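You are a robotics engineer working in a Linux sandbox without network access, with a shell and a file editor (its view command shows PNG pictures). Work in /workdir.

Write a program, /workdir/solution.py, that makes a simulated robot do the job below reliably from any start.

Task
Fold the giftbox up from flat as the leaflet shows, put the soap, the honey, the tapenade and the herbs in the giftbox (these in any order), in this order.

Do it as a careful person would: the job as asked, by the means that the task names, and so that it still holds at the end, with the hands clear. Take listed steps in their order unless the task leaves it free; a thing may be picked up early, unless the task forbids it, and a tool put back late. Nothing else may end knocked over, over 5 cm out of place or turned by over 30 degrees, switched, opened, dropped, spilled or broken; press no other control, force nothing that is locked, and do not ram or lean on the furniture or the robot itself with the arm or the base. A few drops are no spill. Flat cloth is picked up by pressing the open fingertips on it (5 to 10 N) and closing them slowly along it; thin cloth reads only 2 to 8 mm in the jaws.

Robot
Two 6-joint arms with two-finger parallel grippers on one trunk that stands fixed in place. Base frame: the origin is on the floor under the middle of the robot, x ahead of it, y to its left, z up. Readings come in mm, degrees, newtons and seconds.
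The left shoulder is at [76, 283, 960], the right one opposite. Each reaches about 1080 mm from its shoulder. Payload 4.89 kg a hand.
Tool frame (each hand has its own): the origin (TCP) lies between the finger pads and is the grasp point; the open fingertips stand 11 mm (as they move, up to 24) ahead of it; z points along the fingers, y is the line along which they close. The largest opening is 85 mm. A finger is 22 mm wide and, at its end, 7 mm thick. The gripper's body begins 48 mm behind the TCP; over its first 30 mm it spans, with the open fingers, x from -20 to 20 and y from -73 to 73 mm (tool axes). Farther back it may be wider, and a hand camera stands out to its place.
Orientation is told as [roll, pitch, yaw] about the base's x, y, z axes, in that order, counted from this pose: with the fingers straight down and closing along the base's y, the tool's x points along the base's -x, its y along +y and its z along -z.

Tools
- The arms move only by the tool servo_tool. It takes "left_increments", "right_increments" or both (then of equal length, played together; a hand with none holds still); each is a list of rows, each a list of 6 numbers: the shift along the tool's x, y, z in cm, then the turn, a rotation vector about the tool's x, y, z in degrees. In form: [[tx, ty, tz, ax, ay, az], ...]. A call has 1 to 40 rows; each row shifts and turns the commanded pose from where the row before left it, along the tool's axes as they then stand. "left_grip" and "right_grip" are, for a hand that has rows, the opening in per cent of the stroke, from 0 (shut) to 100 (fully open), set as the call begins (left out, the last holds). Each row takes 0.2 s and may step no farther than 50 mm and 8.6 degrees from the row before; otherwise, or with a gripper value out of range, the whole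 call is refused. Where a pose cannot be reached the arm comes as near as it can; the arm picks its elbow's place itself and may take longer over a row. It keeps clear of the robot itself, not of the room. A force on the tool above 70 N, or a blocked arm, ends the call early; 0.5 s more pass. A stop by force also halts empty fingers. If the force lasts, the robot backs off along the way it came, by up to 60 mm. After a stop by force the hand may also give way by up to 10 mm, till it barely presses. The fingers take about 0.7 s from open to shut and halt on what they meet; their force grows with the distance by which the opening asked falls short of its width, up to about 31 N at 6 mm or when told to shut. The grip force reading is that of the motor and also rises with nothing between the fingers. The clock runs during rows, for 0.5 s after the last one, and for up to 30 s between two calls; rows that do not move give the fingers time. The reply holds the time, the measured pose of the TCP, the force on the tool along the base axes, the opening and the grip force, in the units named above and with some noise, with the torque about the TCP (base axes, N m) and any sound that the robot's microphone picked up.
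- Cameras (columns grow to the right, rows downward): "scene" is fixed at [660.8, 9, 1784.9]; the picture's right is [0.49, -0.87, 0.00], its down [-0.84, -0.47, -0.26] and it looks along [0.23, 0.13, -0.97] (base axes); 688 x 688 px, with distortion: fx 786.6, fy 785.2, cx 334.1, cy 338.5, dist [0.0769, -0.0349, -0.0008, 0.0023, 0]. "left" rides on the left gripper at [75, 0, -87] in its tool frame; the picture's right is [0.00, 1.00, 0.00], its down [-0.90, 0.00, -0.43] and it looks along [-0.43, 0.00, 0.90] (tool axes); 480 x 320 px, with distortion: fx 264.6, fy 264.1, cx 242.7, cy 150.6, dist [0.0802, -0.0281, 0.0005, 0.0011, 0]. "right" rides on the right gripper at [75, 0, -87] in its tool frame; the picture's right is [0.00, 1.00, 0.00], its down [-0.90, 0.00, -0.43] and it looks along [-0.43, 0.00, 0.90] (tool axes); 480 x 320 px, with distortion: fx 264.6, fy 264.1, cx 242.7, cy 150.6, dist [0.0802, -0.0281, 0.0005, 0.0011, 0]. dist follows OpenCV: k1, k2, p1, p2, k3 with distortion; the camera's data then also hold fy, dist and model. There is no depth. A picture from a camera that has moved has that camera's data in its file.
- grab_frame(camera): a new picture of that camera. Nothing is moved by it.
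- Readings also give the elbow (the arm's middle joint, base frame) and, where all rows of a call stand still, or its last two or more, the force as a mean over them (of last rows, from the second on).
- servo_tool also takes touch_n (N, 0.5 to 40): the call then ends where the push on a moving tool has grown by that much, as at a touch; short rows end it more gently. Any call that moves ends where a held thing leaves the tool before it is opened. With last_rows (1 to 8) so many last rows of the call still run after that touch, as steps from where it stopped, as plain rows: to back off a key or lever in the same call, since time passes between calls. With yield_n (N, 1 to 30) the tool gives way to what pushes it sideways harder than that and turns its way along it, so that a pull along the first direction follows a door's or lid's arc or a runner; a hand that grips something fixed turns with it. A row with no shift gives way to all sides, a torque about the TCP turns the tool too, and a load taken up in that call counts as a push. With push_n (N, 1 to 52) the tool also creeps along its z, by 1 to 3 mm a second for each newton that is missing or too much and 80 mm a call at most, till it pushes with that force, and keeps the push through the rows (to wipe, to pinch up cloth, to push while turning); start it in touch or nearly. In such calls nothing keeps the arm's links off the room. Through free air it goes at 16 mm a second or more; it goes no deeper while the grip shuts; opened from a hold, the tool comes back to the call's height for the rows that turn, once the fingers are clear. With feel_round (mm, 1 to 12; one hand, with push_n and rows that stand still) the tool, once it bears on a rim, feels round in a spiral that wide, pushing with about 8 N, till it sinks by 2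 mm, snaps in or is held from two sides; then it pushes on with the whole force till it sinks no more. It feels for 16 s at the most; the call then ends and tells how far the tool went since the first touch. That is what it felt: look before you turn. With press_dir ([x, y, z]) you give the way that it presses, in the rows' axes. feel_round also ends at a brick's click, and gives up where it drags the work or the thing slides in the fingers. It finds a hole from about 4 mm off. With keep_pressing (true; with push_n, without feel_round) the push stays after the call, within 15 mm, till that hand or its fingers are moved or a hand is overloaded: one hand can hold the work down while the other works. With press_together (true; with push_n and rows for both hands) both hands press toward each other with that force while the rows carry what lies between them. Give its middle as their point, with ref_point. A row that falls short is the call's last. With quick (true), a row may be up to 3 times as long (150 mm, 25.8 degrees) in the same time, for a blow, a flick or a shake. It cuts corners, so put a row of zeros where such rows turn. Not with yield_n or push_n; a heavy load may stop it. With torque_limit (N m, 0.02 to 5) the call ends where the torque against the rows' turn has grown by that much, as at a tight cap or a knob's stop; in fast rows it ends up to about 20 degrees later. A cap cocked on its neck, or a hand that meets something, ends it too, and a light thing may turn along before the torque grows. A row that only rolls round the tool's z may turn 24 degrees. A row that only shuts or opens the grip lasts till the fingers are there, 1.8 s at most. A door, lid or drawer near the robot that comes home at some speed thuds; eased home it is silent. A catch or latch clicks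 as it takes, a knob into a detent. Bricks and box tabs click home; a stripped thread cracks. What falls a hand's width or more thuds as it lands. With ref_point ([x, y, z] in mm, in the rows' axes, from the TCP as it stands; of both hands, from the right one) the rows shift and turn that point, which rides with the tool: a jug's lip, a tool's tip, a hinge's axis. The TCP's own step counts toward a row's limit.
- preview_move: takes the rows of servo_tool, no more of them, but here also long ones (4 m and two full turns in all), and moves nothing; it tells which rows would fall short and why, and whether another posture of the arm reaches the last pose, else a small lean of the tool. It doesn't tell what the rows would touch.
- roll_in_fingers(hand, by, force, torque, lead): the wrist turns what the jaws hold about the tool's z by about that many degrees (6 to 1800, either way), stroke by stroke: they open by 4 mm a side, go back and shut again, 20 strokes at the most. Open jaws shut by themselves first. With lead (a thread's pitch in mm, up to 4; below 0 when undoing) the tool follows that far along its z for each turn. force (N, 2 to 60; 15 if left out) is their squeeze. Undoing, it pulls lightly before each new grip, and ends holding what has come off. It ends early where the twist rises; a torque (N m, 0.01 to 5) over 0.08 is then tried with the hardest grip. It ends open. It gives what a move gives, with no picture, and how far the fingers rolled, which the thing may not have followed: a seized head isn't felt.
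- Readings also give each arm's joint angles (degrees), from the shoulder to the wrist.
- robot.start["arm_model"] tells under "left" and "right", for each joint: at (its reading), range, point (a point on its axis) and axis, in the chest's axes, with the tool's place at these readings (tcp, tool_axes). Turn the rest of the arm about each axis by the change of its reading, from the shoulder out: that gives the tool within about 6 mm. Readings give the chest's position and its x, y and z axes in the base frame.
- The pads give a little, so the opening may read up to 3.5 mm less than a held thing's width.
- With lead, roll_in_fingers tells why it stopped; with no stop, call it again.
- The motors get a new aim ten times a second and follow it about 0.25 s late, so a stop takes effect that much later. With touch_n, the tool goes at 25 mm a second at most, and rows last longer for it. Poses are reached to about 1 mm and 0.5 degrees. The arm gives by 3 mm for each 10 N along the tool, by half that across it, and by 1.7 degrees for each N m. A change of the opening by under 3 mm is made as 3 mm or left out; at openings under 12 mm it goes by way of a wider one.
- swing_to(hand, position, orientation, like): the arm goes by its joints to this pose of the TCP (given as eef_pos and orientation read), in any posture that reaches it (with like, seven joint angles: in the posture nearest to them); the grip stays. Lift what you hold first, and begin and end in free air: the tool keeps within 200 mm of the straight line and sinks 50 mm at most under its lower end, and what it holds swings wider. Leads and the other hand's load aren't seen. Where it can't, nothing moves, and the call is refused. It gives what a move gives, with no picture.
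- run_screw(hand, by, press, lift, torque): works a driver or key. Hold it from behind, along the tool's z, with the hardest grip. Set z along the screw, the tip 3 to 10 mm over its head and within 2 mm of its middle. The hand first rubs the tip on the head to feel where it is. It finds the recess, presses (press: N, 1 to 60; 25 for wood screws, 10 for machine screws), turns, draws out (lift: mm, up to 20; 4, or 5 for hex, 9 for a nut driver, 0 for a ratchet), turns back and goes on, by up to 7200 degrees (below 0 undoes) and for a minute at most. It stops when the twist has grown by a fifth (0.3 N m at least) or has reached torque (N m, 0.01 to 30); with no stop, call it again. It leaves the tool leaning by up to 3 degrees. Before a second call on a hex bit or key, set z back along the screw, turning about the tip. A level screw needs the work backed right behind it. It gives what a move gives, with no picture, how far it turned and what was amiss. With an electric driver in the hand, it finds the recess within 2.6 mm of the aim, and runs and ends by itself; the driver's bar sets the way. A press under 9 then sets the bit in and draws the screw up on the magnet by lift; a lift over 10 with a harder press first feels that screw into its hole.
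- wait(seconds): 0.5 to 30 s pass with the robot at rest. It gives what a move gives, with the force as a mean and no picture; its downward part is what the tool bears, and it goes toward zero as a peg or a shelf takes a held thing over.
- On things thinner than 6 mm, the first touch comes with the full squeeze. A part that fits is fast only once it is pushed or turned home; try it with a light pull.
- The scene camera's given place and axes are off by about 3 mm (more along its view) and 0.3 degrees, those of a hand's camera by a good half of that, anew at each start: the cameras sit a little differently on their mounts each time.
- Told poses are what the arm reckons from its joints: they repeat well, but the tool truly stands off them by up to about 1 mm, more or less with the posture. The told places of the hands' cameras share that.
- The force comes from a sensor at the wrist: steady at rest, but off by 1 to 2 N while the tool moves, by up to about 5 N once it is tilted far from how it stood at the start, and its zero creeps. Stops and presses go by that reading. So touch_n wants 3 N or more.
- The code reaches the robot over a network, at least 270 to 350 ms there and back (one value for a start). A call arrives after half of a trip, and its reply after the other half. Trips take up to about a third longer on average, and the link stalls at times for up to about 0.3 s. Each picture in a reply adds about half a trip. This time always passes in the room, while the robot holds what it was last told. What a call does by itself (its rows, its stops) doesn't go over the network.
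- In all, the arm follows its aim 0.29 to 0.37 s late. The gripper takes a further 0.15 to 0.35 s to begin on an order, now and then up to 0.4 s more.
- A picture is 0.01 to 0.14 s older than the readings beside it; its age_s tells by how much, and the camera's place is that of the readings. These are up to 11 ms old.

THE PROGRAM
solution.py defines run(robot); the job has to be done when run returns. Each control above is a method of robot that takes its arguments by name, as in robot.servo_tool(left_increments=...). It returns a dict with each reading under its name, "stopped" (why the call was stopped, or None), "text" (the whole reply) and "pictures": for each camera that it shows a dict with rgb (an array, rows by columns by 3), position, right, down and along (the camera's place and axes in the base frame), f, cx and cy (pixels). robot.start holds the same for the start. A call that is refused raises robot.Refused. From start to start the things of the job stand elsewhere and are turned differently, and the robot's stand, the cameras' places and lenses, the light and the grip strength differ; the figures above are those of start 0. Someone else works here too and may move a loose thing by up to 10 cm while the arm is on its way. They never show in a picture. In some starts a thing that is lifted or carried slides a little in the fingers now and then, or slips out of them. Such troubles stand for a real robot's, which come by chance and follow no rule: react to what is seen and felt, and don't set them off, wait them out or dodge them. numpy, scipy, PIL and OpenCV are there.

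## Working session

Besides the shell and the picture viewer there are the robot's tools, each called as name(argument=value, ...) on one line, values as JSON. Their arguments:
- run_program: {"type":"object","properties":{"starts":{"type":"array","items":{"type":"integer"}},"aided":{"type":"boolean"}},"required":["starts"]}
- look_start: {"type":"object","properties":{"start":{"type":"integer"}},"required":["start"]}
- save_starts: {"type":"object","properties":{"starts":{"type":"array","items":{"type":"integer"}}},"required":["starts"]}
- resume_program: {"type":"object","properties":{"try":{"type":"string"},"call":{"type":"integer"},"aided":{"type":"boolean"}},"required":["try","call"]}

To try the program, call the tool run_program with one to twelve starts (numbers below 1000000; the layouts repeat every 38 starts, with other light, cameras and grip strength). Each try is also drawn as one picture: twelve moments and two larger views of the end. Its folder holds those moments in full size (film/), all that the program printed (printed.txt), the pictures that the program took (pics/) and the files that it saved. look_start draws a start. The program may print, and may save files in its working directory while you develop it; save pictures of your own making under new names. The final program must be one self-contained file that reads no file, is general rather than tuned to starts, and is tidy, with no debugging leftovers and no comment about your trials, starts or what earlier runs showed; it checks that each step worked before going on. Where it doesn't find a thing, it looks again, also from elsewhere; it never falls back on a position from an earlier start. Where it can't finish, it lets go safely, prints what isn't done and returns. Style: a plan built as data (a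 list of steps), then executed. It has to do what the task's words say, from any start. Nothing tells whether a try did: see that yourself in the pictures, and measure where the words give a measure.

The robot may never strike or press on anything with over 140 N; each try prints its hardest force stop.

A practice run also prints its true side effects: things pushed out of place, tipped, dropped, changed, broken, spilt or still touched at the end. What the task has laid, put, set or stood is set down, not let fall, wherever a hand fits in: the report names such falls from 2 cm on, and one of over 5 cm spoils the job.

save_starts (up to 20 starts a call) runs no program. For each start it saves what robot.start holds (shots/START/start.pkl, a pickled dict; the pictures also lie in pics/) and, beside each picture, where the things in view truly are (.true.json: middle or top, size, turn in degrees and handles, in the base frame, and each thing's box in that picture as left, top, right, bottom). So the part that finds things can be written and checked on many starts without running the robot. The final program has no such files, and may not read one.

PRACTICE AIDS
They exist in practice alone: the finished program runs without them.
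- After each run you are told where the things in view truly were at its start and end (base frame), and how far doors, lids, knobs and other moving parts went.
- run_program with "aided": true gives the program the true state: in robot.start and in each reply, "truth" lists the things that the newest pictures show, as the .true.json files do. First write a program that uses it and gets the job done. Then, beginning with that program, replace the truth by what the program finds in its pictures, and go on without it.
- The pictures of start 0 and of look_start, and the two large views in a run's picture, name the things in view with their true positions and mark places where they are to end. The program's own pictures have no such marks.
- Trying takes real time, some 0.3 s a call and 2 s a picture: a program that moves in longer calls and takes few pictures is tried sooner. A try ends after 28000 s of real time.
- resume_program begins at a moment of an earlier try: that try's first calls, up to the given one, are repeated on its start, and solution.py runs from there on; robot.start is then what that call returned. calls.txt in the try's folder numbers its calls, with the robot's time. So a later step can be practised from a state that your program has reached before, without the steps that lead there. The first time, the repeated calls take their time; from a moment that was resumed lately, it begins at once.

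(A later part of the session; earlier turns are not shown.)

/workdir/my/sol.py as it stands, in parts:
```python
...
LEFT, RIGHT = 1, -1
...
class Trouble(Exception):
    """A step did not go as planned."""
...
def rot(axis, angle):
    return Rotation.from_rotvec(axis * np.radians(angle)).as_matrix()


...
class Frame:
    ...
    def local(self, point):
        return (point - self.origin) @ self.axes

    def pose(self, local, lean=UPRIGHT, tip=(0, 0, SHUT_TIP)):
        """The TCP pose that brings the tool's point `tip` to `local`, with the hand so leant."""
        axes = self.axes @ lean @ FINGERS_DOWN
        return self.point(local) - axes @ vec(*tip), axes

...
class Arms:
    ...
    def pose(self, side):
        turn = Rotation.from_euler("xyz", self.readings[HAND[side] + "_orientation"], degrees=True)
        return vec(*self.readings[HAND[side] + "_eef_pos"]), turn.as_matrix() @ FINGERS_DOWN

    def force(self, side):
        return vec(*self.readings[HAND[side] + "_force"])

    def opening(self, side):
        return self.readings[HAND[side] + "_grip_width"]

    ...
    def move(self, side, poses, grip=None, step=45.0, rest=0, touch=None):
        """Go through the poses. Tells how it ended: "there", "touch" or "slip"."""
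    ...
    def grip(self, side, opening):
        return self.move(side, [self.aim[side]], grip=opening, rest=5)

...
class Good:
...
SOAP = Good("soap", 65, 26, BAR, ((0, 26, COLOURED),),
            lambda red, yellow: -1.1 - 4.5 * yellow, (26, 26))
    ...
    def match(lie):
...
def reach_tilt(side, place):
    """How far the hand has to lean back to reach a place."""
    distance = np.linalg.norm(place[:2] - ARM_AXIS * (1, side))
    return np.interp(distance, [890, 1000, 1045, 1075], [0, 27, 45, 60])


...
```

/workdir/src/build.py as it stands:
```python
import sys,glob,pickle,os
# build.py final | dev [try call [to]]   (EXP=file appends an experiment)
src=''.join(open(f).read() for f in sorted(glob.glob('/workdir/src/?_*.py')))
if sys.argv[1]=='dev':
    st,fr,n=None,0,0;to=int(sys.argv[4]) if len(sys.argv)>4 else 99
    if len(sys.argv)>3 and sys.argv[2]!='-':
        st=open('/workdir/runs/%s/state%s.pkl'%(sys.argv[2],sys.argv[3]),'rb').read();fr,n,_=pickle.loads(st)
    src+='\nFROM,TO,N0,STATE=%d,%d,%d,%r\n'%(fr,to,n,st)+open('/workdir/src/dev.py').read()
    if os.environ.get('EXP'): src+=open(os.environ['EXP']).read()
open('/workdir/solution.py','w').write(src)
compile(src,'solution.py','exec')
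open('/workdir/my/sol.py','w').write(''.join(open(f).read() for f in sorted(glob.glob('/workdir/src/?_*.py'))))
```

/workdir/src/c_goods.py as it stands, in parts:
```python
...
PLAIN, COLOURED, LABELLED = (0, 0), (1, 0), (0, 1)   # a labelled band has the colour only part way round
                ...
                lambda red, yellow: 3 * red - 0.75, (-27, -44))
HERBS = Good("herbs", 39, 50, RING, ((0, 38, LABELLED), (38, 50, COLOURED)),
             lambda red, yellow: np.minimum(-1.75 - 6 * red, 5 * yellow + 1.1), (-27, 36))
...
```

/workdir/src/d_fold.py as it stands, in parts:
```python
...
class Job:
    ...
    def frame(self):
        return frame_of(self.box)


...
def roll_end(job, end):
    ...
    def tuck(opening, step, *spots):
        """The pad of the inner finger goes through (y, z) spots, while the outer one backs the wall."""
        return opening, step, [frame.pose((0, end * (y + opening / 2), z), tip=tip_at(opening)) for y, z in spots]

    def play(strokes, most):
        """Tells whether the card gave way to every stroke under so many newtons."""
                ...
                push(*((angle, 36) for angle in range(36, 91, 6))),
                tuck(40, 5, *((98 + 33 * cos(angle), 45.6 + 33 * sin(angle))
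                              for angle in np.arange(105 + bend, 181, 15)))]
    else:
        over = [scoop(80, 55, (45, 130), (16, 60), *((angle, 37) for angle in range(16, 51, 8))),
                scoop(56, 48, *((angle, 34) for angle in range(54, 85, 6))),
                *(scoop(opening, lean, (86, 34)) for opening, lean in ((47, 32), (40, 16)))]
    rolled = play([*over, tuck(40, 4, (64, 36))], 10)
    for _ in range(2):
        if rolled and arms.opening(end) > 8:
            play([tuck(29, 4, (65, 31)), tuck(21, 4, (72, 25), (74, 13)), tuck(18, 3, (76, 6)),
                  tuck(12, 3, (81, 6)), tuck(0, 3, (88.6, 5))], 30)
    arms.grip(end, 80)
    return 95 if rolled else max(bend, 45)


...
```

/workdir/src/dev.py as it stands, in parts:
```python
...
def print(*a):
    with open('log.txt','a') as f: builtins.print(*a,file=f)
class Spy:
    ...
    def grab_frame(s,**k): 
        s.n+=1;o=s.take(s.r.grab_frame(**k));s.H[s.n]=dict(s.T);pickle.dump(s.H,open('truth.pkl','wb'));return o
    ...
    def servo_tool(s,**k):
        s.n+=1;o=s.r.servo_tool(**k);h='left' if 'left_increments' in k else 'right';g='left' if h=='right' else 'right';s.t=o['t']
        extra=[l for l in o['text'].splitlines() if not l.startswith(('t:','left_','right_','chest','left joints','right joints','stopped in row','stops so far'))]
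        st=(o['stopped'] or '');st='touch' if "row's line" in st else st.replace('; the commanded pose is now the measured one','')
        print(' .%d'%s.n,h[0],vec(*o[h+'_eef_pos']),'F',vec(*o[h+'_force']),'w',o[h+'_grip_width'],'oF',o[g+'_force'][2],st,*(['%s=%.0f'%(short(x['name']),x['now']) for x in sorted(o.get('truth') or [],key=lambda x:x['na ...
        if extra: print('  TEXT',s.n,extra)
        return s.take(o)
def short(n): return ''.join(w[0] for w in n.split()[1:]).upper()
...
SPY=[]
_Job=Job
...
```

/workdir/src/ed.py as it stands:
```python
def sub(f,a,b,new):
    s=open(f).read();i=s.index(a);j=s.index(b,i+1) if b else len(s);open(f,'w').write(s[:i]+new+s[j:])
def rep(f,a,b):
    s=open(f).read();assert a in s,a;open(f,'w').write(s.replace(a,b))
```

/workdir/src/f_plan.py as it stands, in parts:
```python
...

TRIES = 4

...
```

```bash
cd /workdir && cat > my/j1.py <<'E'
import glob,re,sys
for run in sorted(sum((glob.glob('/workdir/runs/%s*'%p) for p in sys.argv[1:]),[])):
    try: L=open(run+'/log.txt').read().splitlines()
    except: continue
    on=False
    for i,l in enumerate(L):
        if l.startswith('STEP'): on='roll the' in l;h='l' if 'left' in l else 'r'
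        if on and l.startswith('  PIN'):
            err=re.search(r'ERR (\[.*?\])',l);seq=[]
            for m in L[i+1:]:
                if m.startswith('  TEXT'): seq.append('CLICK');continue
                if not m.startswith(' .'): break
                g=re.match(r' \.\d+ (\w) \[(.*?)\] F \[(.*?)\] w ([\d.]+)',m)
                if g[1]!=h: continue
                w=float(g[4]);F=[float(x) for x in g[3].split()]
                if w>70: break
                seq.append('%.0f/%.0f%s'%(w,F[2],'s' if 'left the tool' in m else ''))
            print(run[14:],h,err[1] if err else '',' '.join(seq[4:]))
E
python3 my/j1.py 042 043 044 049
```

```text
042_start12 l [0.5 3.8 0.1] 30/3 22/4 19/12 14/11 6/12
042_start12 r [1.  2.8 0.1] 30/3 20/1s 20/2 19/12 16/13 6/16
042_start17 l [-0.8  3.4  0.1] 29/2 21/3 19/10 16/9 6/10
042_start17 r [-3.5  0.7  0.1] 29/3 22/1 19/9 17/10 6/14
042_start18 l [-0.1  3.8 -0.1] 29/3 21/2 19/11 17/10 6/15
042_start18 r [-2.8  2.  -0.1] 29/2 20/0s 20/3 20/8 16/9 6/12
042_start21 l [0.  2.1 0. ] 29/2 21/0 20/7 16/7 6/8
042_start21 r [0.6 0.8 0. ] 29/2 21/2 19/8 16/8 6/10 CLICK
042_start23 l [-0.5  3.3 -0.6] 30/2 21/2 20/11 17/11 14/13 29/-0 21/1 18/1 14/-0 6/2
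042_start23 r [-1.7  0.8 -0.6] 29/2 20/1 19/11 17/12 15/14 30/-1 21/0 18/3 14/4 6/7
042_start25 l [-1.4  3.3 -0.6] 29/2 22/2 19/10 17/9 13/12 29/-1 21/1 18/0 14/1 6/1
042_start25 r [-0.9  0.6 -0.6] 28/3 21/1 20/9 17/9 13/12 29/-0 21/-0 CLICK 18/-0 12/-1 6/3
043_start26 l [1.2 2.1 0.2] 30/2 21/2 19/10 17/10 6/10
043_start26 r [-0.4  0.4  0.2] 29/2 19/2 20/6 16/6 6/10
043_start27 l [-0.8  3.  -0.3] 30/2 22/0 19/9 17/8 13/10 29/-1 20/-0 17/-0 13/1 6/2
043_start27 r [-3.1  0.5 -0.3] 29/2 22/2 20/2s 20/0 16/1 6/6
043_start28 l [-0.3  2.4  0.3] 29/2 20/4 18/12 15/12 6/11
043_start28 r [-0.6  0.6  0.3] 29/1 20/1 19/12 16/11 6/11
043_start30 l [ 0.2  3.7 -0.2] 29/2 19/2 18/8 14/8 6/11
043_start30 r [-1.3  1.1 -0.2] 30/3 20/2s 20/0 19/10 17/10 16/12 29/-2 21/0 18/-0 CLICK 12/1 6/3
043_start31 l [ 0.6  4.1 -0.1] 30/2 21/4 20/11 16/10 6/12
043_start31 r [-2.3  1.8 -0.1] 29/3 21/1s 21/2 18/-0s 18/-1 13/-1s 13/-1 6/3
044_start32 l  29/3 21/3 20/9 16/10 6/11
044_start32 r  29/3 20/1s 20/2 19/10 16/10 6/11
044_start34 l  29/3 21/1 19/8 16/8 6/10
044_start34 r  30/3 21/2 19/8 16/8 7/9 CLICK
044_start35 l  29/2 22/2 19/8 16/8 6/12
044_start35 r  30/2 21/1 19/7 16/8 6/7
044_start36 l  30/2 21/3 20/10 16/10 6/10
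044_start36 r  29/2 21/1 20/8 16/7 6/10
044_start37 l  29/3 21/3 19/9 16/9 6/10
044_start37 r  29/2 21/1 18/1s 18/2 12/5 6/7
049_start1179 l [-0.6  4.3  0.4] 30/2 22/2 20/10 18/9 14/11 29/0 21/1 18/1 14/0 6/2
049_start1179 r [-1.7  2.4  0.4] 29/3 21/3s 21/1 20/7 17/8 15/10 30/1 20/1 17/2s 17/6 16/5 6/8
049_start1336 l [1.1 0.6 0.2] 30/2 22/2 19/11 16/10 6/14
049_start1336 r [-0.1  0.9  0.2] 30/2 20/1 18/1s 18/0 14/2 6/2
```

```bash
cd /workdir && cat > my/exp_open.py <<'E'

def angles(s,tag):
    s.fresh=set()
    for c in ('scene','left','right'): s.grab_frame(camera=c)
    builtins.print(tag,s.T['giftbox']['centre'],s.T['giftbox']['yaw'],' '.join('%s=%.0f'%(short(n),t['now']) for n,t in sorted(s.T.items()) if 'now' in t and n in s.fresh))
def run(robot):
    s=Spy(robot);SPY.append(s);j=_Job(s);a=j.arms
    builtins.print({k:v for k,v in robot.start.items() if k.endswith(('pos','force','width','tion'))})
    angles(s,'squeezed')
    s.servo_tool(left_increments=[[0]*6]*5,left_grip=94);angles(s,'opened')
    s.servo_tool(left_increments=[[0,0,-3,0,0,0]]*4);angles(s,'lifted')
    s.servo_tool(left_increments=[[0,4,0,0,0,0]]*4);angles(s,'aside')
    s.servo_tool(right_increments=[[0,0,-4.3,0,0,0]]*3);angles(s,'unpinned')
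E
cd src && EXP=../my/exp_open.py python3 build.py dev
```

```text
(no output)
```

resume_program(try="048_start1336", call=175, aided=true)

```text
start 1336: the program ran to its end; ended at 416 s after 19 calls; force stops 0; side effects: none; picture: runs/050_start1336/film.png
truly, at the start (base frame, mm): giftbox middle [817.0, 30.0, 766.0], turned -80.0 degrees; soap middle [999.0, 174.0, 786.0], turned -73.0 degrees; giftbox inside top [821.0, 31.0, 767.0], turned -80.0 degrees; honey middle [995.0, 284.0, 796.0], turned -88.0 degrees; tapenade middle [986.0, -192.0, 796.0], turned -91.0 degrees; herbs middle [988.0, -82.0, 798.0], turned -91.0 degrees; giftbox left front ear middle [717.0, 129.0, 766.0], turned to 0.0 degrees (shut 90.0, open 0.0); giftbox left inner wall middle [789.0, 189.0, 766.0], turned to 0.0 degrees (shut 90.0, open 0.0); giftbox left wall top middle [793.0, 166.0, 766.0], turned to 0.0 degrees (shut 90.0, open 0.0); giftbox right front ear middle [757.0, -97.0, 766.0], turned to 0.0 degrees (shut 90.0, open 0.0); giftbox left outer wall middle [798.0, 142.0, 766.0], turned to 0.0 degrees (shut 90.0, open 0.0); giftbox front wall middle [735.0, 16.0, 766.0], turned to 0.0 degrees (shut 90.0, open 0.0); giftbox right inner wall middle [845.0, -128.0, 766.0], turned to 0.0 degrees (shut 90.0, open 0.0); giftbox right wall top middle [841.0, -105.0, 766.0], turned to 0.0 degrees (shut 90.0, open 0.0); giftbox right outer wall middle [837.0, -81.0, 766.0], turned to 0.0 degrees (shut 90.0, open 0.0); giftbox left back ear middle [878.0, 158.0, 766.0], turned to 0.0 degrees (shut 90.0, open 0.0)
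truly, at the end (base frame, mm): giftbox middle [678.0, 51.0, 766.0], turned 89.0 degrees; soap middle [999.0, 174.0, 786.0], turned -73.0 degrees; giftbox inside top [674.0, 51.0, 767.0], turned 89.0 degrees; honey middle [995.0, 284.0, 796.0], turned -88.0 degrees; tapenade middle [986.0, -192.0, 796.0], turned -91.0 degrees; herbs middle [988.0, -82.0, 798.0], turned -91.0 degrees; giftbox left inner wall middle [675.0, -94.0, 811.0], turned to 1.4 degrees (shut 90.0, open 0.0); giftbox left wall top middle [675.0, -76.0, 795.0], turned to 1.3 degrees (shut 90.0, open 0.0); giftbox left front ear middle [715.0, -40.0, 791.0], turned to 85.5 degrees (shut 90.0, open 0.0); giftbox left back ear middle [637.0, -40.0, 791.0], turned to 83.6 degrees (shut 90.0, open 0.0); giftbox left outer wall middle [676.0, -57.0, 780.0], turned to 39.3 degrees (shut 90.0, open 0.0); giftbox right wall top middle [680.0, 169.0, 803.0], turned to 55.5 degrees (shut 90.0, open 0.0); giftbox right inner wall middle [680.0, 147.0, 811.0], turned to 55.9 degrees (shut 90.0, open 0.0); giftbox front wall middle [743.0, 50.0, 788.0], turned to 78.7 degrees (shut 90.0, open 0.0); giftbox back wall middle [612.0, 52.0, 788.0], turned to 78.7 degrees (shut 90.0, open 0.0); giftbox right outer wall middle [680.0, 156.0, 783.0], turned to 51.1 degrees (shut 90.0, open 0.0)
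truly, parts that move: giftbox left front ear turns from 90 (shut) to 0 (open) degrees: 0 at the start, -11.7 to 160.7 on the way, 85.5 at the end; giftbox left inner wall turns from 90 (shut) to 0 (open) degrees: 0 at the start, 0 to 3.6 on the way, 1.4 at the end; giftbox left wall top turns from 90 (shut) to 0 (open) degrees: 0 at the start, 0 to 4.6 on the way, 1.3 at the end; giftbox right front ear turns from 90 (shut) to 0 (open) degrees: 0 at the start, -11.7 to 156.5 on the way, 89.6 at the end; giftbox left outer wall turns from 90 (shut) to 0 (open) degrees: 0 at the start, 0 to 81.7 on the way, 39.3 at the end; giftbox front wall turns from 90 (shut) to 0 (open) degrees: 0 at the start, 0 to 143.4 on the way, 78.7 at the end; giftbox right inner wall turns from 90 (shut) to 0 (open) degrees: 0 at the start, 0 to 107.6 on the way, 55.9 at the end; giftbox right wall top turns from 90 (shut) to 0 (open) degrees: 0 at the start, 0 to 103.5 on the way, 55.5 at the end
{'left_eef_pos': [680.4, 138.6, 799.5], 'left_orientation': [0.0, -0.1, -0.9], 'left_force': [1.8, -0.6, 13.4], 'left_mean force': [0.22, -2.63, 12.81], 'left_grip_width': 6.4, 'left_grip_force': 43.9, 'right_eef_pos': [677.3, -27.0, 814.8], 'right_orientation': [-0.1, -0.2, 89.5], 'right_force': [0.7, -0.7, 10.8], 'right_mean force': [0.67, -0.72, 10.53], 'right_grip_width': 24.8, 'right_grip_force': 0.1, 'chest position': [-0.3, -0.0, 959.9]}
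squeezed [678.0, 51.0, 766.0] 89.0 BW=92 FW=92 LBE=96 LFE=98 LIW=1 LOW=39 LWT=1 RBE=90 RFE=90 RIW=107 ROW=90 RWT=73
opened [678.0, 51.0, 766.0] 89.0 BW=92 FW=92 LBE=96 LFE=98 LIW=1 LOW=39 LWT=1 RBE=90 RIW=57 ROW=52 RWT=59
lifted [678.0, 51.0, 766.0] 89.0 BW=92 FW=92 LBE=96 LFE=98 LIW=1 LOW=39 LWT=1 RIW=57 ROW=52 RWT=59
aside [678.0, 51.0, 766.0] 89.0 BW=92 FW=92 LBE=96 LFE=98 LIW=1 LOW=39 LWT=1 RBE=90 RIW=57 ROW=52 RWT=59
unpinned [678.0, 51.0, 766.0] 89.0 BW=79 FW=79 LBE=84 LFE=86 LIW=1 LOW=39 LWT=1 RIW=56 ROW=51 RWT=56
```

```bash
cd /workdir && cat > my/exp_open.py <<'E'

def angles(s,tag,a):
    s.fresh=set()
    for c in ('scene','left'): s.grab_frame(camera=c)
    builtins.print(tag,a.pose(LEFT)[0],a.force(LEFT),a.opening(LEFT),'clicks',a.clicks,s.T['giftbox']['centre'],' '.join('%s=%.0f'%(short(n),t['now']) for n,t in sorted(s.T.items()) if 'now' in t and n in s.fresh and short(n) in('RIW','ROW','RWT')))
def run(robot):
    s=Spy(robot);SPY.append(s);j=_Job(s);a=j.arms
    def go(tag,dy,dz,g,n=3):
        a.readings.update(o:=s.servo_tool(left_increments=[[0,dy/10/n,-dz/10/n,0,0,0]]*n+[[0]*6]*2,left_grip=g/.85));a.clicks+=o['text'].count('click');angles(s,tag,a)
    angles(s,'squeezed',a)
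    go('loose',0,0,14)
    go('up',0,14,14)
    go('out',3,0,14)
    go('out',1,0,14)
    go('out',1,0,14)
    go('down',0,-4,14)
    go('down',0,-8,14)
    go('open',0,0,80)
E
cd src && EXP=../my/exp_open.py python3 build.py dev
```

```text
(no output)
```

resume_program(try="048_start1336", call=175, aided=true)

```text
start 1336: the program ran to its end; ended at 426 s after 26 calls; force stops 0; side effects: gift left back ear is still touched; gift left front ear is still touched; picture: runs/051_start1336/film.png
truly, at the start (base frame, mm): giftbox middle [817.0, 30.0, 766.0], turned -80.0 degrees; soap middle [999.0, 174.0, 786.0], turned -73.0 degrees; giftbox inside top [821.0, 31.0, 767.0], turned -80.0 degrees; honey middle [995.0, 284.0, 796.0], turned -88.0 degrees; tapenade middle [986.0, -192.0, 796.0], turned -91.0 degrees; herbs middle [988.0, -82.0, 798.0], turned -91.0 degrees; giftbox left front ear middle [717.0, 129.0, 766.0], turned to 0.0 degrees (shut 90.0, open 0.0); giftbox left inner wall middle [789.0, 189.0, 766.0], turned to 0.0 degrees (shut 90.0, open 0.0); giftbox left wall top middle [793.0, 166.0, 766.0], turned to 0.0 degrees (shut 90.0, open 0.0); giftbox right front ear middle [757.0, -97.0, 766.0], turned to 0.0 degrees (shut 90.0, open 0.0); giftbox left outer wall middle [798.0, 142.0, 766.0], turned to 0.0 degrees (shut 90.0, open 0.0); giftbox front wall middle [735.0, 16.0, 766.0], turned to 0.0 degrees (shut 90.0, open 0.0); giftbox right inner wall middle [845.0, -128.0, 766.0], turned to 0.0 degrees (shut 90.0, open 0.0); giftbox right wall top middle [841.0, -105.0, 766.0], turned to 0.0 degrees (shut 90.0, open 0.0); giftbox right outer wall middle [837.0, -81.0, 766.0], turned to 0.0 degrees (shut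 90.0, open 0.0); giftbox left back ear middle [878.0, 158.0, 766.0], turned to 0.0 degrees (shut 90.0, open 0.0)
truly, at the end (base frame, mm): giftbox middle [678.0, 53.0, 766.0], turned 89.0 degrees; soap middle [999.0, 174.0, 786.0], turned -73.0 degrees; giftbox inside top [674.0, 53.0, 767.0], turned 89.0 degrees; honey middle [995.0, 284.0, 796.0], turned -88.0 degrees; tapenade middle [986.0, -192.0, 796.0], turned -91.0 degrees; herbs middle [988.0, -82.0, 798.0], turned -91.0 degrees; giftbox right inner wall middle [680.0, 148.0, 809.0], turned to 57.9 degrees (shut 90.0, open 0.0); giftbox right outer wall middle [680.0, 158.0, 783.0], turned to 51.9 degrees (shut 90.0, open 0.0); giftbox right wall top middle [680.0, 170.0, 803.0], turned to 58.6 degrees (shut 90.0, open 0.0); giftbox right back ear middle [646.0, 142.0, 786.0], turned to 89.6 degrees (shut 90.0, open 0.0); giftbox left front ear middle [711.0, -33.0, 786.0], turned to 95.2 degrees (shut 90.0, open 0.0); giftbox left outer wall middle [676.0, -55.0, 780.0], turned to 39.3 degrees (shut 90.0, open 0.0); giftbox left back ear middle [643.0, -33.0, 786.0], turned to 93.8 degrees (shut 90.0, open 0.0); giftbox left wall top middle [676.0, -74.0, 795.0], turned to 1.3 degrees (shut 90.0, open 0.0); giftbox left inner wall middle [676.0, -91.0, 811.0], turned to 1.4 degrees (shut 90.0, open 0.0); giftbox front wall middle [738.0, 52.0, 788.0], turned to 91.8 degrees (shut 90.0, open 0.0)
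truly, parts that move: giftbox left front ear turns from 90 (shut) to 0 (open) degrees: 0 at the start, 0 to 97.6 on the way, 95.2 at the end; giftbox left inner wall turns from 90 (shut) to 0 (open) degrees: 0 at the start, 0 to 1.4 on the way, 1.4 at the end; giftbox left wall top turns from 90 (shut) to 0 (open) degrees: 0 at the start, 0 to 1.3 on the way, 1.3 at the end; giftbox right front ear turns from 90 (shut) to 0 (open) degrees: 0 at the start, 0 to 0 on the way, 0 at the end; giftbox left outer wall turns from 90 (shut) to 0 (open) degrees: 0 at the start, 0 to 39.3 on the way, 39.3 at the end; giftbox front wall turns from 90 (shut) to 0 (open) degrees: 0 at the start, 0 to 91.8 on the way, 91.8 at the end; giftbox right inner wall turns from 90 (shut) to 0 (open) degrees: 0 at the start, 0 to 107.6 on the way, 57.9 at the end; giftbox right wall top turns from 90 (shut) to 0 (open) degrees: 0 at the start, 0 to 77.1 on the way, 58.6 at the end
squeezed [680.4 138.6 799.5] [ 1.8 -0.6 13.4] 6.4 clicks 0 [678.0, 51.0, 766.0] RIW=108 ROW=90 RWT=73
loose [680.7 138.3 799.5] [ 0.3 -0.8  0.1] 14.0 clicks 0 [678.0, 51.0, 766.0] RIW=98 ROW=90 RWT=75
up [679.3 138.9 807.7] [ 1.  -0.3 -0.5] 14.0 clicks 0 [678.0, 51.0, 766.0] RIW=95 ROW=89 RWT=77
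out [679.3 140.3 807.5] [ 0.1 -5.1 -0.6] 14.8 clicks 0 [678.0, 51.0, 766.0] RIW=96 ROW=89 RWT=77
out [679.5 140.6 807.5] [ 0.7 -5.2 -0.4] 14.8 clicks 0 [678.0, 52.0, 766.0] RIW=97 ROW=89 RWT=77
out [679.7 141.9 807.4] [ 0.7 -5.6 -0.3] 14.8 clicks 0 [678.0, 53.0, 766.0] RIW=97 ROW=89 RWT=77
down [679.8 142.  805.3] [ 0.6 -4.6  3.9] 14.4 clicks 0 [678.0, 53.0, 766.0] RIW=97 ROW=89 RWT=77
down [680.  141.6 798.6] [ 1.1 -6.7  6. ] 14.8 clicks 0 [678.0, 53.0, 766.0] RIW=97 ROW=89 RWT=77
open [679.5 141.4 799. ] [ 0.5 -0.1  0.7] 80.0 clicks 0 [678.0, 53.0, 766.0] RIW=58 ROW=52 RWT=59
```

```bash
cd /workdir && python3 - <<'E'
s=open('my/exp_open.py').read()
s=s[:s.index("    go('loose'")]+'''    go('loose',0,0,14)
    go('low',-2,-2,14)
    go('upout',3,4,14)
    go('upout',2,4,14)
    go('upout',1,3,14)
    go('upout',1,3,14)
    go('upout',1,3,14)
    go('down',0,-4,14)
    go('down',0.5,-8,14)
    go('open',0,0,80)
'''
open('my/exp_open.py','w').write(s)
E
cd src && EXP=../my/exp_open.py python3 build.py dev
```

```text
(no output)
```

resume_program(try="048_start1336", call=175, aided=true)

```text
start 1336: the program ran to its end; ended at 431 s after 32 calls; force stops 0; side effects: gift left back ear is still touched; gift left front ear is still touched; picture: runs/052_start1336/film.png
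truly, at the start (base frame, mm): giftbox middle [817.0, 30.0, 766.0], turned -80.0 degrees; soap middle [999.0, 174.0, 786.0], turned -73.0 degrees; giftbox inside top [821.0, 31.0, 767.0], turned -80.0 degrees; honey middle [995.0, 284.0, 796.0], turned -88.0 degrees; tapenade middle [986.0, -192.0, 796.0], turned -91.0 degrees; herbs middle [988.0, -82.0, 798.0], turned -91.0 degrees; giftbox left front ear middle [717.0, 129.0, 766.0], turned to 0.0 degrees (shut 90.0, open 0.0); giftbox left inner wall middle [789.0, 189.0, 766.0], turned to 0.0 degrees (shut 90.0, open 0.0); giftbox left wall top middle [793.0, 166.0, 766.0], turned to 0.0 degrees (shut 90.0, open 0.0); giftbox right front ear middle [757.0, -97.0, 766.0], turned to 0.0 degrees (shut 90.0, open 0.0); giftbox left outer wall middle [798.0, 142.0, 766.0], turned to 0.0 degrees (shut 90.0, open 0.0); giftbox front wall middle [735.0, 16.0, 766.0], turned to 0.0 degrees (shut 90.0, open 0.0); giftbox right inner wall middle [845.0, -128.0, 766.0], turned to 0.0 degrees (shut 90.0, open 0.0); giftbox right wall top middle [841.0, -105.0, 766.0], turned to 0.0 degrees (shut 90.0, open 0.0); giftbox right outer wall middle [837.0, -81.0, 766.0], turned to 0.0 degrees (shut 90.0, open 0.0); giftbox left back ear middle [878.0, 158.0, 766.0], turned to 0.0 degrees (shut 90.0, open 0.0)
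truly, at the end (base frame, mm): giftbox middle [678.0, 57.0, 767.0], turned 89.0 degrees; soap middle [999.0, 174.0, 786.0], turned -73.0 degrees; giftbox inside top [674.0, 57.0, 768.0], turned 89.0 degrees; honey middle [995.0, 284.0, 796.0], turned -88.0 degrees; tapenade middle [986.0, -192.0, 796.0], turned -91.0 degrees; herbs middle [988.0, -82.0, 798.0], turned -91.0 degrees; giftbox right inner wall middle [680.0, 151.0, 812.0], turned to 58.3 degrees (shut 90.0, open 0.0); giftbox right outer wall middle [680.0, 161.0, 786.0], turned to 51.9 degrees (shut 90.0, open 0.0); giftbox right wall top middle [681.0, 173.0, 806.0], turned to 58.3 degrees (shut 90.0, open 0.0); giftbox right back ear middle [646.0, 146.0, 788.0], turned to 89.6 degrees (shut 90.0, open 0.0); giftbox left outer wall middle [676.0, -52.0, 780.0], turned to 39.1 degrees (shut 90.0, open 0.0); giftbox left front ear middle [710.0, -32.0, 786.0], turned to 92.7 degrees (shut 90.0, open 0.0); giftbox left back ear middle [642.0, -31.0, 786.0], turned to 91.2 degrees (shut 90.0, open 0.0); giftbox left wall top middle [675.0, -71.0, 795.0], turned to 1.3 degrees (shut 90.0, open 0.0); giftbox left inner wall middle [675.0, -89.0, 810.0], turned to 1.3 degrees (shut 90.0, open 0.0); giftbox front wall middle [738.0, 55.0, 789.0], turned to 91.8 degrees (shut 90.0, open 0.0)
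truly, parts that move: giftbox left front ear turns from 90 (shut) to 0 (open) degrees: 0 at the start, 0 to 97.6 on the way, 92.7 at the end; giftbox left inner wall turns from 90 (shut) to 0 (open) degrees: 0 at the start, 0 to 1.4 on the way, 1.3 at the end; giftbox left wall top turns from 90 (shut) to 0 (open) degrees: 0 at the start, 0 to 1.3 on the way, 1.3 at the end; giftbox right front ear turns from 90 (shut) to 0 (open) degrees: 0 at the start, 0 to 0 on the way, 0 at the end; giftbox left outer wall turns from 90 (shut) to 0 (open) degrees: 0 at the start, 0 to 39.3 on the way, 39.1 at the end; giftbox front wall turns from 90 (shut) to 0 (open) degrees: 0 at the start, 0 to 91.8 on the way, 91.8 at the end; giftbox right inner wall turns from 90 (shut) to 0 (open) degrees: 0 at the start, 0 to 107.6 on the way, 58.3 at the end; giftbox right wall top turns from 90 (shut) to 0 (open) degrees: 0 at the start, 0 to 79.2 on the way, 58.3 at the end
squeezed [680.4 138.6 799.5] [ 1.8 -0.6 13.4] 6.4 clicks 0 [678.0, 51.0, 766.0] RIW=108 ROW=90 RWT=73
loose [680.7 138.3 799.5] [ 0.3 -0.8  0. ] 14.0 clicks 0 [678.0, 51.0, 766.0] RIW=98 ROW=90 RWT=75
low [679.1 136.6 791.7] [ 0.2 -0.2  0.4] 14.0 clicks 0 [678.0, 53.0, 766.0] RIW=92 ROW=89 RWT=78
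upout [679.4 139.  795. ] [-0.4 -2.8 -0.5] 14.4 clicks 0 [678.0, 53.0, 766.0] RIW=93 ROW=89 RWT=79
upout [679.  140.6 799.1] [ 0.6 -4.9 -0.5] 14.4 clicks 0 [678.0, 54.0, 769.0] RIW=94 ROW=89 RWT=78
upout [679.4 141.8 802.2] [ 0.4 -4.8 -0.9] 14.8 clicks 0 [678.0, 55.0, 770.0] RIW=96 ROW=89 RWT=77
upout [679.4 142.6 804.5] [ 0.  -5.2 -1.2] 14.8 clicks 0 [678.0, 56.0, 771.0] RIW=97 ROW=89 RWT=77
upout [679.9 143.2 807.8] [-0.1 -4.9 -1. ] 14.8 clicks 0 [678.0, 56.0, 773.0] RIW=98 ROW=89 RWT=76
down [679.9 143.8 804.4] [ 0.  -3.4 -0.3] 14.4 clicks 0 [678.0, 56.0, 771.0] RIW=98 ROW=89 RWT=76
down [680.  144.6 796.8] [-0.4 -3.8  0.5] 14.4 clicks 0 [678.0, 57.0, 767.0] RIW=98 ROW=89 RWT=76
open [679.9 145.2 796. ] [0.9 0.3 0.6] 80.4 clicks 0 [678.0, 57.0, 767.0] RIW=58 ROW=52 RWT=58
```

```bash
cd /workdir && python3 - <<'E'
s=open('my/exp_open.py').read()
s=s[:s.index("    go('loose'")]+'''    go('ease',0.7,0,9)
    go('more',1.5,0,12)
    go('open',0,0,80)
'''
open('my/exp_open.py','w').write(s)
E
cd src && EXP=../my/exp_open.py python3 build.py dev
```

```text
(no output)
```

resume_program(try="048_start1336", call=175, aided=true)

```text
start 1336: the program ran to its end; ended at 411 s after 11 calls; force stops 0; side effects: gift left front ear is still touched; gift left back ear is still touched; picture: runs/053_start1336/film.png
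truly, at the start (base frame, mm): giftbox middle [817.0, 30.0, 766.0], turned -80.0 degrees; soap middle [999.0, 174.0, 786.0], turned -73.0 degrees; giftbox inside top [821.0, 31.0, 767.0], turned -80.0 degrees; honey middle [995.0, 284.0, 796.0], turned -88.0 degrees; tapenade middle [986.0, -192.0, 796.0], turned -91.0 degrees; herbs middle [988.0, -82.0, 798.0], turned -91.0 degrees; giftbox left front ear middle [717.0, 129.0, 766.0], turned to 0.0 degrees (shut 90.0, open 0.0); giftbox left inner wall middle [789.0, 189.0, 766.0], turned to 0.0 degrees (shut 90.0, open 0.0); giftbox left wall top middle [793.0, 166.0, 766.0], turned to 0.0 degrees (shut 90.0, open 0.0); giftbox right front ear middle [757.0, -97.0, 766.0], turned to 0.0 degrees (shut 90.0, open 0.0); giftbox left outer wall middle [798.0, 142.0, 766.0], turned to 0.0 degrees (shut 90.0, open 0.0); giftbox front wall middle [735.0, 16.0, 766.0], turned to 0.0 degrees (shut 90.0, open 0.0); giftbox right inner wall middle [845.0, -128.0, 766.0], turned to 0.0 degrees (shut 90.0, open 0.0); giftbox right wall top middle [841.0, -105.0, 766.0], turned to 0.0 degrees (shut 90.0, open 0.0); giftbox right outer wall middle [837.0, -81.0, 766.0], turned to 0.0 degrees (shut 90.0, open 0.0); giftbox left back ear middle [878.0, 158.0, 766.0], turned to 0.0 degrees (shut 90.0, open 0.0)
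truly, at the end (base frame, mm): giftbox middle [678.0, 51.0, 766.0], turned 89.0 degrees; soap middle [999.0, 174.0, 786.0], turned -73.0 degrees; giftbox inside top [674.0, 51.0, 767.0], turned 89.0 degrees; honey middle [995.0, 284.0, 796.0], turned -88.0 degrees; tapenade middle [986.0, -192.0, 796.0], turned -91.0 degrees; herbs middle [988.0, -82.0, 798.0], turned -91.0 degrees; giftbox right outer wall middle [679.0, 142.0, 788.0], turned to 89.5 degrees (shut 90.0, open 0.0); giftbox right inner wall middle [679.0, 137.0, 789.0], turned to 99.7 degrees (shut 90.0, open 0.0); giftbox right wall top middle [679.0, 140.0, 810.0], turned to 79.3 degrees (shut 90.0, open 0.0); giftbox right back ear middle [646.0, 140.0, 786.0], turned to 89.6 degrees (shut 90.0, open 0.0); giftbox left front ear middle [711.0, -34.0, 786.0], turned to 97.5 degrees (shut 90.0, open 0.0); giftbox left back ear middle [643.0, -34.0, 786.0], turned to 95.9 degrees (shut 90.0, open 0.0); giftbox left outer wall middle [676.0, -57.0, 780.0], turned to 39.3 degrees (shut 90.0, open 0.0); giftbox left wall top middle [676.0, -76.0, 795.0], turned to 1.3 degrees (shut 90.0, open 0.0); giftbox left inner wall middle [676.0, -93.0, 811.0], turned to 1.4 degrees (shut 90.0, open 0.0); giftbox front wall middle [738.0, 50.0, 788.0], turned to 91.8 degrees (shut 90.0, open 0.0)
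truly, parts that move: giftbox left front ear turns from 90 (shut) to 0 (open) degrees: 0 at the start, 0 to 97.6 on the way, 97.5 at the end; giftbox left inner wall turns from 90 (shut) to 0 (open) degrees: 0 at the start, 0 to 1.4 on the way, 1.4 at the end; giftbox left wall top turns from 90 (shut) to 0 (open) degrees: 0 at the start, 0 to 1.3 on the way, 1.3 at the end; giftbox right front ear turns from 90 (shut) to 0 (open) degrees: 0 at the start, 0 to 0 on the way, 0 at the end; giftbox left outer wall turns from 90 (shut) to 0 (open) degrees: 0 at the start, 0 to 39.3 on the way, 39.3 at the end; giftbox front wall turns from 90 (shut) to 0 (open) degrees: 0 at the start, 0 to 91.8 on the way, 91.8 at the end; giftbox right inner wall turns from 90 (shut) to 0 (open) degrees: 0 at the start, 0 to 107.6 on the way, 99.7 at the end; giftbox right wall top turns from 90 (shut) to 0 (open) degrees: 0 at the start, 0 to 79.3 on the way, 79.3 at the end
squeezed [680.4 138.6 799.5] [ 1.8 -0.6 13.4] 6.4 clicks 0 [678.0, 51.0, 766.0] RIW=108 ROW=90 RWT=73
ease [679.6 139.3 793.3] [-0.4 -1.   0. ] 8.4 clicks 0 [678.0, 51.0, 766.0] RIW=103 ROW=90 RWT=77
more [679.8 140.6 793.7] [0.2 0.  0.5] 12.4 clicks 0 [678.0, 51.0, 766.0] RIW=101 ROW=90 RWT=78
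open [679.2 140.5 794.3] [0.2 0.1 0.4] 80.4 clicks 0 [678.0, 51.0, 766.0] RIW=100 ROW=90 RWT=79
```

```bash
cd /workdir/src && python3 - <<'E'
from ed import *
rep('d_fold.py','''    for _ in range(2):
        if rolled and arms.opening(end) > 8:
            play([tuck(29, 4, (65, 31)), tuck(21, 4, (72, 25), (74, 13)), tuck(18, 3, (76, 6)),
                  tuck(12, 3, (81, 6)), tuck(0, 3, (88.6, 5))], 30)
''','''    for _ in range(3 if rolled else 0):
        play([tuck(29, 4, (65, 31)), tuck(21, 4, (72, 25), (74, 13)), tuck(18, 3, (76, 6)),
              tuck(12, 3, (81, 6)), tuck(0, 3, (88.6, 5))], 30)
        if arms.opening(end) < 8:
            # Clamped, the tabs ride too high: they sink in while a loose grip keeps them over the slots.
            pad = end * frame.local(arms.pose(end)[0])[1] - 3.8
            play([tuck(9, 1, (pad, 5)), tuck(12, 0.3, (pad, 5))], 30)
            break
''')
rep('c_goods.py','((0, 38, LABELLED), (38, 50, COLOURED))','((0, 4, PLAIN), (4, 38, LABELLED), (38, 50, COLOURED))')
rep('f_plan.py','TRIES = 4','TRIES = 6')
E
python3 build.py dev; cd ..; for f in runs/0[234]*/log.txt; do grep -B3 'slipped out' $f | grep -v '^Trouble' | sed "s|^|$(dirname $f|cut -c6-) |" | cut -c1-170; done; ls my/*.py | tr '\n' ' '
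```

```text
028_start20  .232 l [992.1 206.8 795.1] F [-0.2  0.3 -1.2] w 85.3 oF -0.1 
028_start20  .233 l [992.  206.8 795. ] F [0.  1.5 1.5] w 64.9 oF 0.2 
028_start20  .234 l [991.6 206.6 859.6] F [-0.1  0.3 -1.5] w 54.0 oF 0.0 stopped in row 3 (left hand): the held thing left the tool
028_start20   TROUBLE Trouble('the soap slipped out')
038_start15  .223 l [939.3 166.5 796. ] F [ 1.1 -0.5  0.5] w 64.7 oF -0.3 
038_start15  .224 l [939.6 166.4 861.1] F [ 0.9 -0.5 -0.9] w 64.7 oF -0.3 
038_start15  .225 l [814.7 115.6 862.6] F [ 1.2 -0.7  0.3] w 0.0 oF -0.4 stopped in row 6 (left hand): the held thing left the tool
038_start15   TROUBLE Trouble('the soap slipped out')
042_start17  .321 l [983.2  19.5 816.2] F [-0.5 -1.2 -0.8] w 85.1 oF 0.0 
042_start17  .322 l [983.1  19.5 816.6] F [-0.5 -1.1 -0.5] w 39.1 oF -0.1 
042_start17  .323 l [983.9  18.7 879.8] F [ 0.2 -2.4 -1.1] w 27.0 oF 0.2 stopped in row 3 (left hand): the held thing left the tool
042_start17   TROUBLE Trouble('the herbs slipped out')
043_start28  .284 r [ 980.7 -191.5  812.7] F [-0.3  0.3 -1.4] w 85.3 oF 0.6 
043_start28  .285 r [ 980.7 -191.5  813.1] F [ 0.1  0.4 -1.5] w 44.1 oF 0.7 
043_start28  .286 r [ 982.8 -192.5  876. ] F [ 0.4  0.5 -1.2] w 28.3 oF 0.6 stopped in row 3 (right hand): the held thing left the tool
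043_start28   TROUBLE Trouble('the tapenade slipped out')
my/arm.py my/e1.py my/e2.py my/e3.py my/e4.py my/e5.py my/e6.py my/e7.py my/exp_open.py my/g1.py my/g2.py my/g3.py my/g4.py my/g5.py my/g6.py my/g7.py my/g8.py my/g9.py my/h1.py my/h2.py my/h3.py my/h4.py my/h5.py my/h6.py my/h7.py my/h8.py my/h9.py my/i1.py my/i2.py my/i3.py my/i4.py my/j1.py my/lib.py my/m1.py my/m2.py my/mont.py my/s.py my/sol.py my/sol_old.py my/t.py my/util.py my/vis0.py my/x1.py my/x2.py my/x3.py my/x4.py my/x5.py 
```

```bash
cd /workdir && awk '$1>=250 {printf "%s:%.1f%s ", $1, $2-p, ($4=="grab_frame"?"G":"")} {p=$2}' runs/048_start1140/calls.txt; echo; ls -t my/exp* my/*tip* 2>/dev/null | head; cat my/util.py | head -30
```

```text
250:2.0 251:2.2 252:0.3G 253:3.0 254:0.3G 255:2.2 256:0.4G 257:2.3 258:0.3G 259:2.9 260:0.3G 261:3.0 262:0.4G 263:3.0 264:0.4G 265:3.5 266:2.9 267:1.5 268:0.9 269:3.2 270:3.2 271:0.3G 272:2.2 273:0.3G 274:2.3 275:0.3G 276:3.2 277:0.3G 278:2.3 279:0.4G 280:2.8 281:0.4G 282:3.2 283:3.0 284:1.7 285:2.7 286:4.1 287:4.0 288:0.3G 289:3.0 290:0.3G 291:2.4 292:0.3G 293:2.9 294:0.3G 295:2.2 296:0.3G 297:2.8 298:0.3G 299:3.5 300:2.7 301:1.6 302:3.6 303:1.9 304:0.3G 305:5.2 306:2.4 307:1.9 308:1.9 309:2.2 310:0.4G 311:2.1 312:0.3G 313:2.1 314:0.3G 315:3.4 316:2.7 317:0.4G 318:2.3 319:0.4G 320:2.1 321:0.4G 322:2.2 323:0.3G 324:3.3 325:2.9 326:1.5 327:3.2 328:1.9 329:0.3G 330:5.2 331:2.7 332:1.9 333:2.2 334:2.2 335:0.3G 336:2.2 337:0.3G 338:2.1 339:0.3G 340:3.1 341:0.4G 342:2.2 343:0.4G 344:2.9 345:0.4G 346:2.3 347:0.4G 348:3.4 349:2.9 350:1.6 351:3.2 352:1.9 353:0.3G 354:5.1 355:2.6 356:2.0 357:1.9 358:1.9 359:0.3G 360:2.3 361:0.3G 362:2.2 363:0.3G 364:3.1 
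my/exp_open.py
import cv2,numpy as np,json,pickle
def load(s):
    T={}
    for c in ('scene','left','right'):
        for t in json.load(open(f'/workdir/shots/{s}/pics/000_{c}.true.json'))['things']: T[t['name']]=t
    return pickle.load(open(f'/workdir/shots/{s}/start.pkl','rb')),T
def project(p,P):
    d=np.asarray(P,float)-np.asarray(p['position'])
    z=d@np.asarray(p['along']);x=d@np.asarray(p['right'])/z;y=d@np.asarray(p['down'])/z
    k1,k2,p1,p2,k3=p['dist'];r=x*x+y*y;g=1+k1*r+k2*r*r+k3*r**3
    return np.stack([p['cx']+p['f']*(x*g+2*p1*x*y+p2*(r+2*x*x)),p['cy']+p['fy']*(y*g+p1*(r+2*y*y)+2*p2*x*y)],-1)
def rect(p,c,yaw,hu,hv,res,z):
    u,v=np.meshgrid(np.arange(-hu,hu+1e-6,res),np.arange(hv,-hv-1e-6,-res))
    a=np.radians(yaw)
    P=np.stack([c[0]+u*np.cos(a)-v*np.sin(a),c[1]+u*np.sin(a)+v*np.cos(a),u*0+z],-1)
    q=project(p,P).astype(np.float32)
    return cv2.remap(np.ascontiguousarray(p['rgb']),q[...,0],q[...,1],cv2.INTER_CUBIC)
def loadpic(path):
    p=json.load(open(path.replace('.png','.json')));p['rgb']=cv2.imread(path)[...,::-1].copy()
    for k in ('position','right','down','along','dist'): p[k]=np.array(p[k],float)
    return p
```

```bash
cd /workdir && cat > my/exp_drop.py <<'E'

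RNG=np.random.default_rng(SEED:=__SEED__);DROPS={}
TRIES=9
_take=take
def take(job,good,lie):
    _take(job,good,lie)
    if DROPS.setdefault(good.name,0)<(1 if good is SOAP else 3):
        DROPS[good.name]+=1;h=job.hold;p,ax=job.arms.aim[h.side]
        tilt=reach_tilt(h.side,p)
        if lie['tip']: R=rot(Z,RNG.choice([-1,1])*RNG.uniform(20,40))
        else: R=[rot(X,RNG.choice([-1,1])*RNG.uniform(40,55)),rot(Z,RNG.uniform(-30,30))@rot(Y,-min(50,80-tilt))][RNG.integers(2)]
        job.arms.move(h.side,[(p+(-RNG.uniform(0,40),0,0),R@ax)],rest=1)
        job.arms.grip(h.side,85);job.hold=None
        raise Trouble('TEST DROP')
E
grep '^STEP 17' runs/049*/log.txt; sed 's/__SEED__/1/' my/exp_drop.py > my/exp.py; cd src; n=$(grep '^STEP 17' ../runs/049_start1336/log.txt | sed 's/.*call \([0-9]*\).*/\1/'); EXP=../my/exp.py python3 build.py dev 049_start1336 $n; echo $n
```

```text
runs/049_start1179/log.txt:STEP 17 put the soap in the giftbox call 252 t 549.4
runs/049_start1336/log.txt:STEP 17 put the soap in the giftbox call 224 t 518.5
224
```

resume_program(try="049_start1336", call=224, aided=true)

```text
start 1336: the program ran to its end; ended at 1163 s after 322 calls; force stops 0; side effects: gift honey broken; spilled 35 ml or g; something was spilt; picture: runs/054_start1336/film.png
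truly, at the start (base frame, mm): giftbox middle [817.0, 30.0, 766.0], turned -80.0 degrees; soap middle [999.0, 174.0, 786.0], turned -73.0 degrees; giftbox inside top [821.0, 31.0, 767.0], turned -80.0 degrees; honey middle [995.0, 284.0, 796.0], turned -88.0 degrees; tapenade middle [986.0, -192.0, 796.0], turned -91.0 degrees; herbs middle [988.0, -82.0, 798.0], turned -91.0 degrees; giftbox left front ear middle [717.0, 129.0, 766.0], turned to 0.0 degrees (shut 90.0, open 0.0); giftbox left inner wall middle [789.0, 189.0, 766.0], turned to 0.0 degrees (shut 90.0, open 0.0); giftbox left wall top middle [793.0, 166.0, 766.0], turned to 0.0 degrees (shut 90.0, open 0.0); giftbox right front ear middle [757.0, -97.0, 766.0], turned to 0.0 degrees (shut 90.0, open 0.0); giftbox left outer wall middle [798.0, 142.0, 766.0], turned to 0.0 degrees (shut 90.0, open 0.0); giftbox front wall middle [735.0, 16.0, 766.0], turned to 0.0 degrees (shut 90.0, open 0.0); giftbox right inner wall middle [845.0, -128.0, 766.0], turned to 0.0 degrees (shut 90.0, open 0.0); giftbox right wall top middle [841.0, -105.0, 766.0], turned to 0.0 degrees (shut 90.0, open 0.0); giftbox right outer wall middle [837.0, -81.0, 766.0], turned to 0.0 degrees (shut 90.0, open 0.0); giftbox left back ear middle [878.0, 158.0, 766.0], turned to 0.0 degrees (shut 90.0, open 0.0)
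truly, at the end (base frame, mm): giftbox middle [741.0, 50.0, 766.0], turned 89.0 degrees; soap middle [766.0, 75.0, 780.0], turned -90.0 degrees; giftbox inside top [737.0, 50.0, 767.0], turned 89.0 degrees; honey middle [-17452.0, -3121.0, -59993.0], turned -161.0 degrees; tapenade middle [986.0, -192.0, 796.0], turned -91.0 degrees; herbs middle [988.0, -82.0, 798.0], turned -91.0 degrees; giftbox right back ear middle [708.0, 139.0, 787.0], turned to 89.5 degrees (shut 90.0, open 0.0); giftbox left wall top middle [739.0, -39.0, 810.0], turned to 88.7 degrees (shut 90.0, open 0.0); giftbox left back ear middle [704.0, -38.0, 787.0], turned to 89.5 degrees (shut 90.0, open 0.0); giftbox right wall top middle [742.0, 138.0, 810.0], turned to 88.7 degrees (shut 90.0, open 0.0); giftbox left outer wall middle [739.0, -41.0, 788.0], turned to 89.4 degrees (shut 90.0, open 0.0); giftbox right outer wall middle [742.0, 141.0, 788.0], turned to 89.4 degrees (shut 90.0, open 0.0); giftbox left inner wall middle [739.0, -36.0, 789.0], turned to 90.3 degrees (shut 90.0, open 0.0); giftbox right inner wall middle [742.0, 136.0, 789.0], turned to 90.3 degrees (shut 90.0, open 0.0); giftbox left front ear middle [774.0, -40.0, 787.0], turned to 89.5 degrees (shut 90.0, open 0.0); giftbox back wall middle [680.0, 51.0, 788.0], turned to 90.1 degrees (shut 90.0, open 0.0)
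truly, parts that move: giftbox left front ear turns from 90 (shut) to 0 (open) degrees: 0 at the start, -12.7 to 158.2 on the way, 89.5 at the end; giftbox left inner wall turns from 90 (shut) to 0 (open) degrees: 0 at the start, 0 to 106.2 on the way, 90.3 at the end; giftbox left wall top turns from 90 (shut) to 0 (open) degrees: 0 at the start, 0 to 103.4 on the way, 88.7 at the end; giftbox right front ear turns from 90 (shut) to 0 (open) degrees: 0 at the start, -12.7 to 156.5 on the way, 89.5 at the end; giftbox left outer wall turns from 90 (shut) to 0 (open) degrees: 0 at the start, 0 to 90.6 on the way, 89.4 at the end; giftbox front wall turns from 90 (shut) to 0 (open) degrees: 0 at the start, 0 to 143.9 on the way, 89.4 at the end; giftbox right inner wall turns from 90 (shut) to 0 (open) degrees: 0 at the start, 0 to 107 on the way, 90.3 at the end; giftbox right wall top turns from 90 (shut) to 0 (open) degrees: 0 at the start, 0 to 103.7 on the way, 88.7 at the end
```

```bash
cd /workdir && grep -E 'STEP|FIT2|TROUBLE|INSIDE|done' runs/054*/log.txt | cut -c1-150
```

```text
STEP 17 put the soap in the giftbox call 224 t 0
  FIT2 soap [998.6 173.3 773.5] yaw 17 tip 0 m 0.98 ERR [-0.4 -0.7  0.5] 17.0 0
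  TROUBLE Trouble('TEST DROP')
STEP 17 put the soap in the giftbox call 243 t 554.1
  FIT2 soap [1010.7  184.   776. ] yaw 19 tip 0 m 0.97 ERR [-0.3 -1.   3. ] 19.0 8
  INSIDE 1.00 0.04 0.00 0.00
STEP 18 put the honey in the giftbox call 267 t 596.4
  FIT2 honey [995.1 283.8 774. ] yaw 0 tip 0 m 0.95 ERR [ 0.1 -0.2  1. ] 2.0 0
  TROUBLE Trouble('TEST DROP')
STEP 18 put the honey in the giftbox call 285 t 629.6
  FIT2 honey [979.9 312.9 774. ] yaw 92 tip 90 m 0.82 ERR [-0.1 -1.1  6. ] -86.0 90
  TROUBLE Trouble('TEST DROP')
STEP 18 put the honey in the giftbox call 303 t 664.0
  FIT2 honey [768.8 111.7 770. ] yaw 88 tip 90 m 0.82 ERR [18220.8  3232.7 60800. ] -71.0 72
  TROUBLE Trouble('the honey moved')
STEP 18 put the honey in the giftbox call 339 t 741.5
  FIT2 honey [768.5 111.7 770.5] yaw 88 tip 90 m 0.82 ERR [18220.5  3232.7 60800.5] -71.0 72
  TROUBLE Trouble('the honey moved')
STEP 18 put the honey in the giftbox call 375 t 818.8
  FIT2 honey [767.3 111.3 770. ] yaw 88 tip 90 m 0.82 ERR [18219.3  3232.3 60800. ] -71.0 72
  TROUBLE Trouble('the honey moved')
STEP 18 put the honey in the giftbox call 411 t 888.1
  FIT2 honey [766.8 111.7 771. ] yaw 88 tip 90 m 0.81 ERR [18218.8  3232.7 60801. ] -71.0 72
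  TROUBLE Trouble('the honey moved')
STEP 18 put the honey in the giftbox call 447 t 959.9
  FIT2 honey [731.5 111.1 785. ] yaw -181 tip 90 m 0.79 ERR [18183.5  3232.1 60815. ] -71.0 72
  TROUBLE Trouble('lost sight of the honey')
STEP 18 put the honey in the giftbox call 481 t 1027.6
  FIT2 honey [766.7 111.7 771. ] yaw 88 tip 90 m 0.81 ERR [18218.7  3232.7 60801. ] -71.0 72
  TROUBLE Trouble('the honey moved')
STEP 18 put the honey in the giftbox call 517 t 1098.9
  FIT2 honey [751.  109.6 778. ] yaw 0 tip 0 m 0.76 ERR [18203.   3230.6 60808. ] -71.0 72
  TROUBLE Trouble('the honey moved')
Not done: put the honey in the giftbox; put the tapenade in the giftbox; put the herbs in the giftbox.
```

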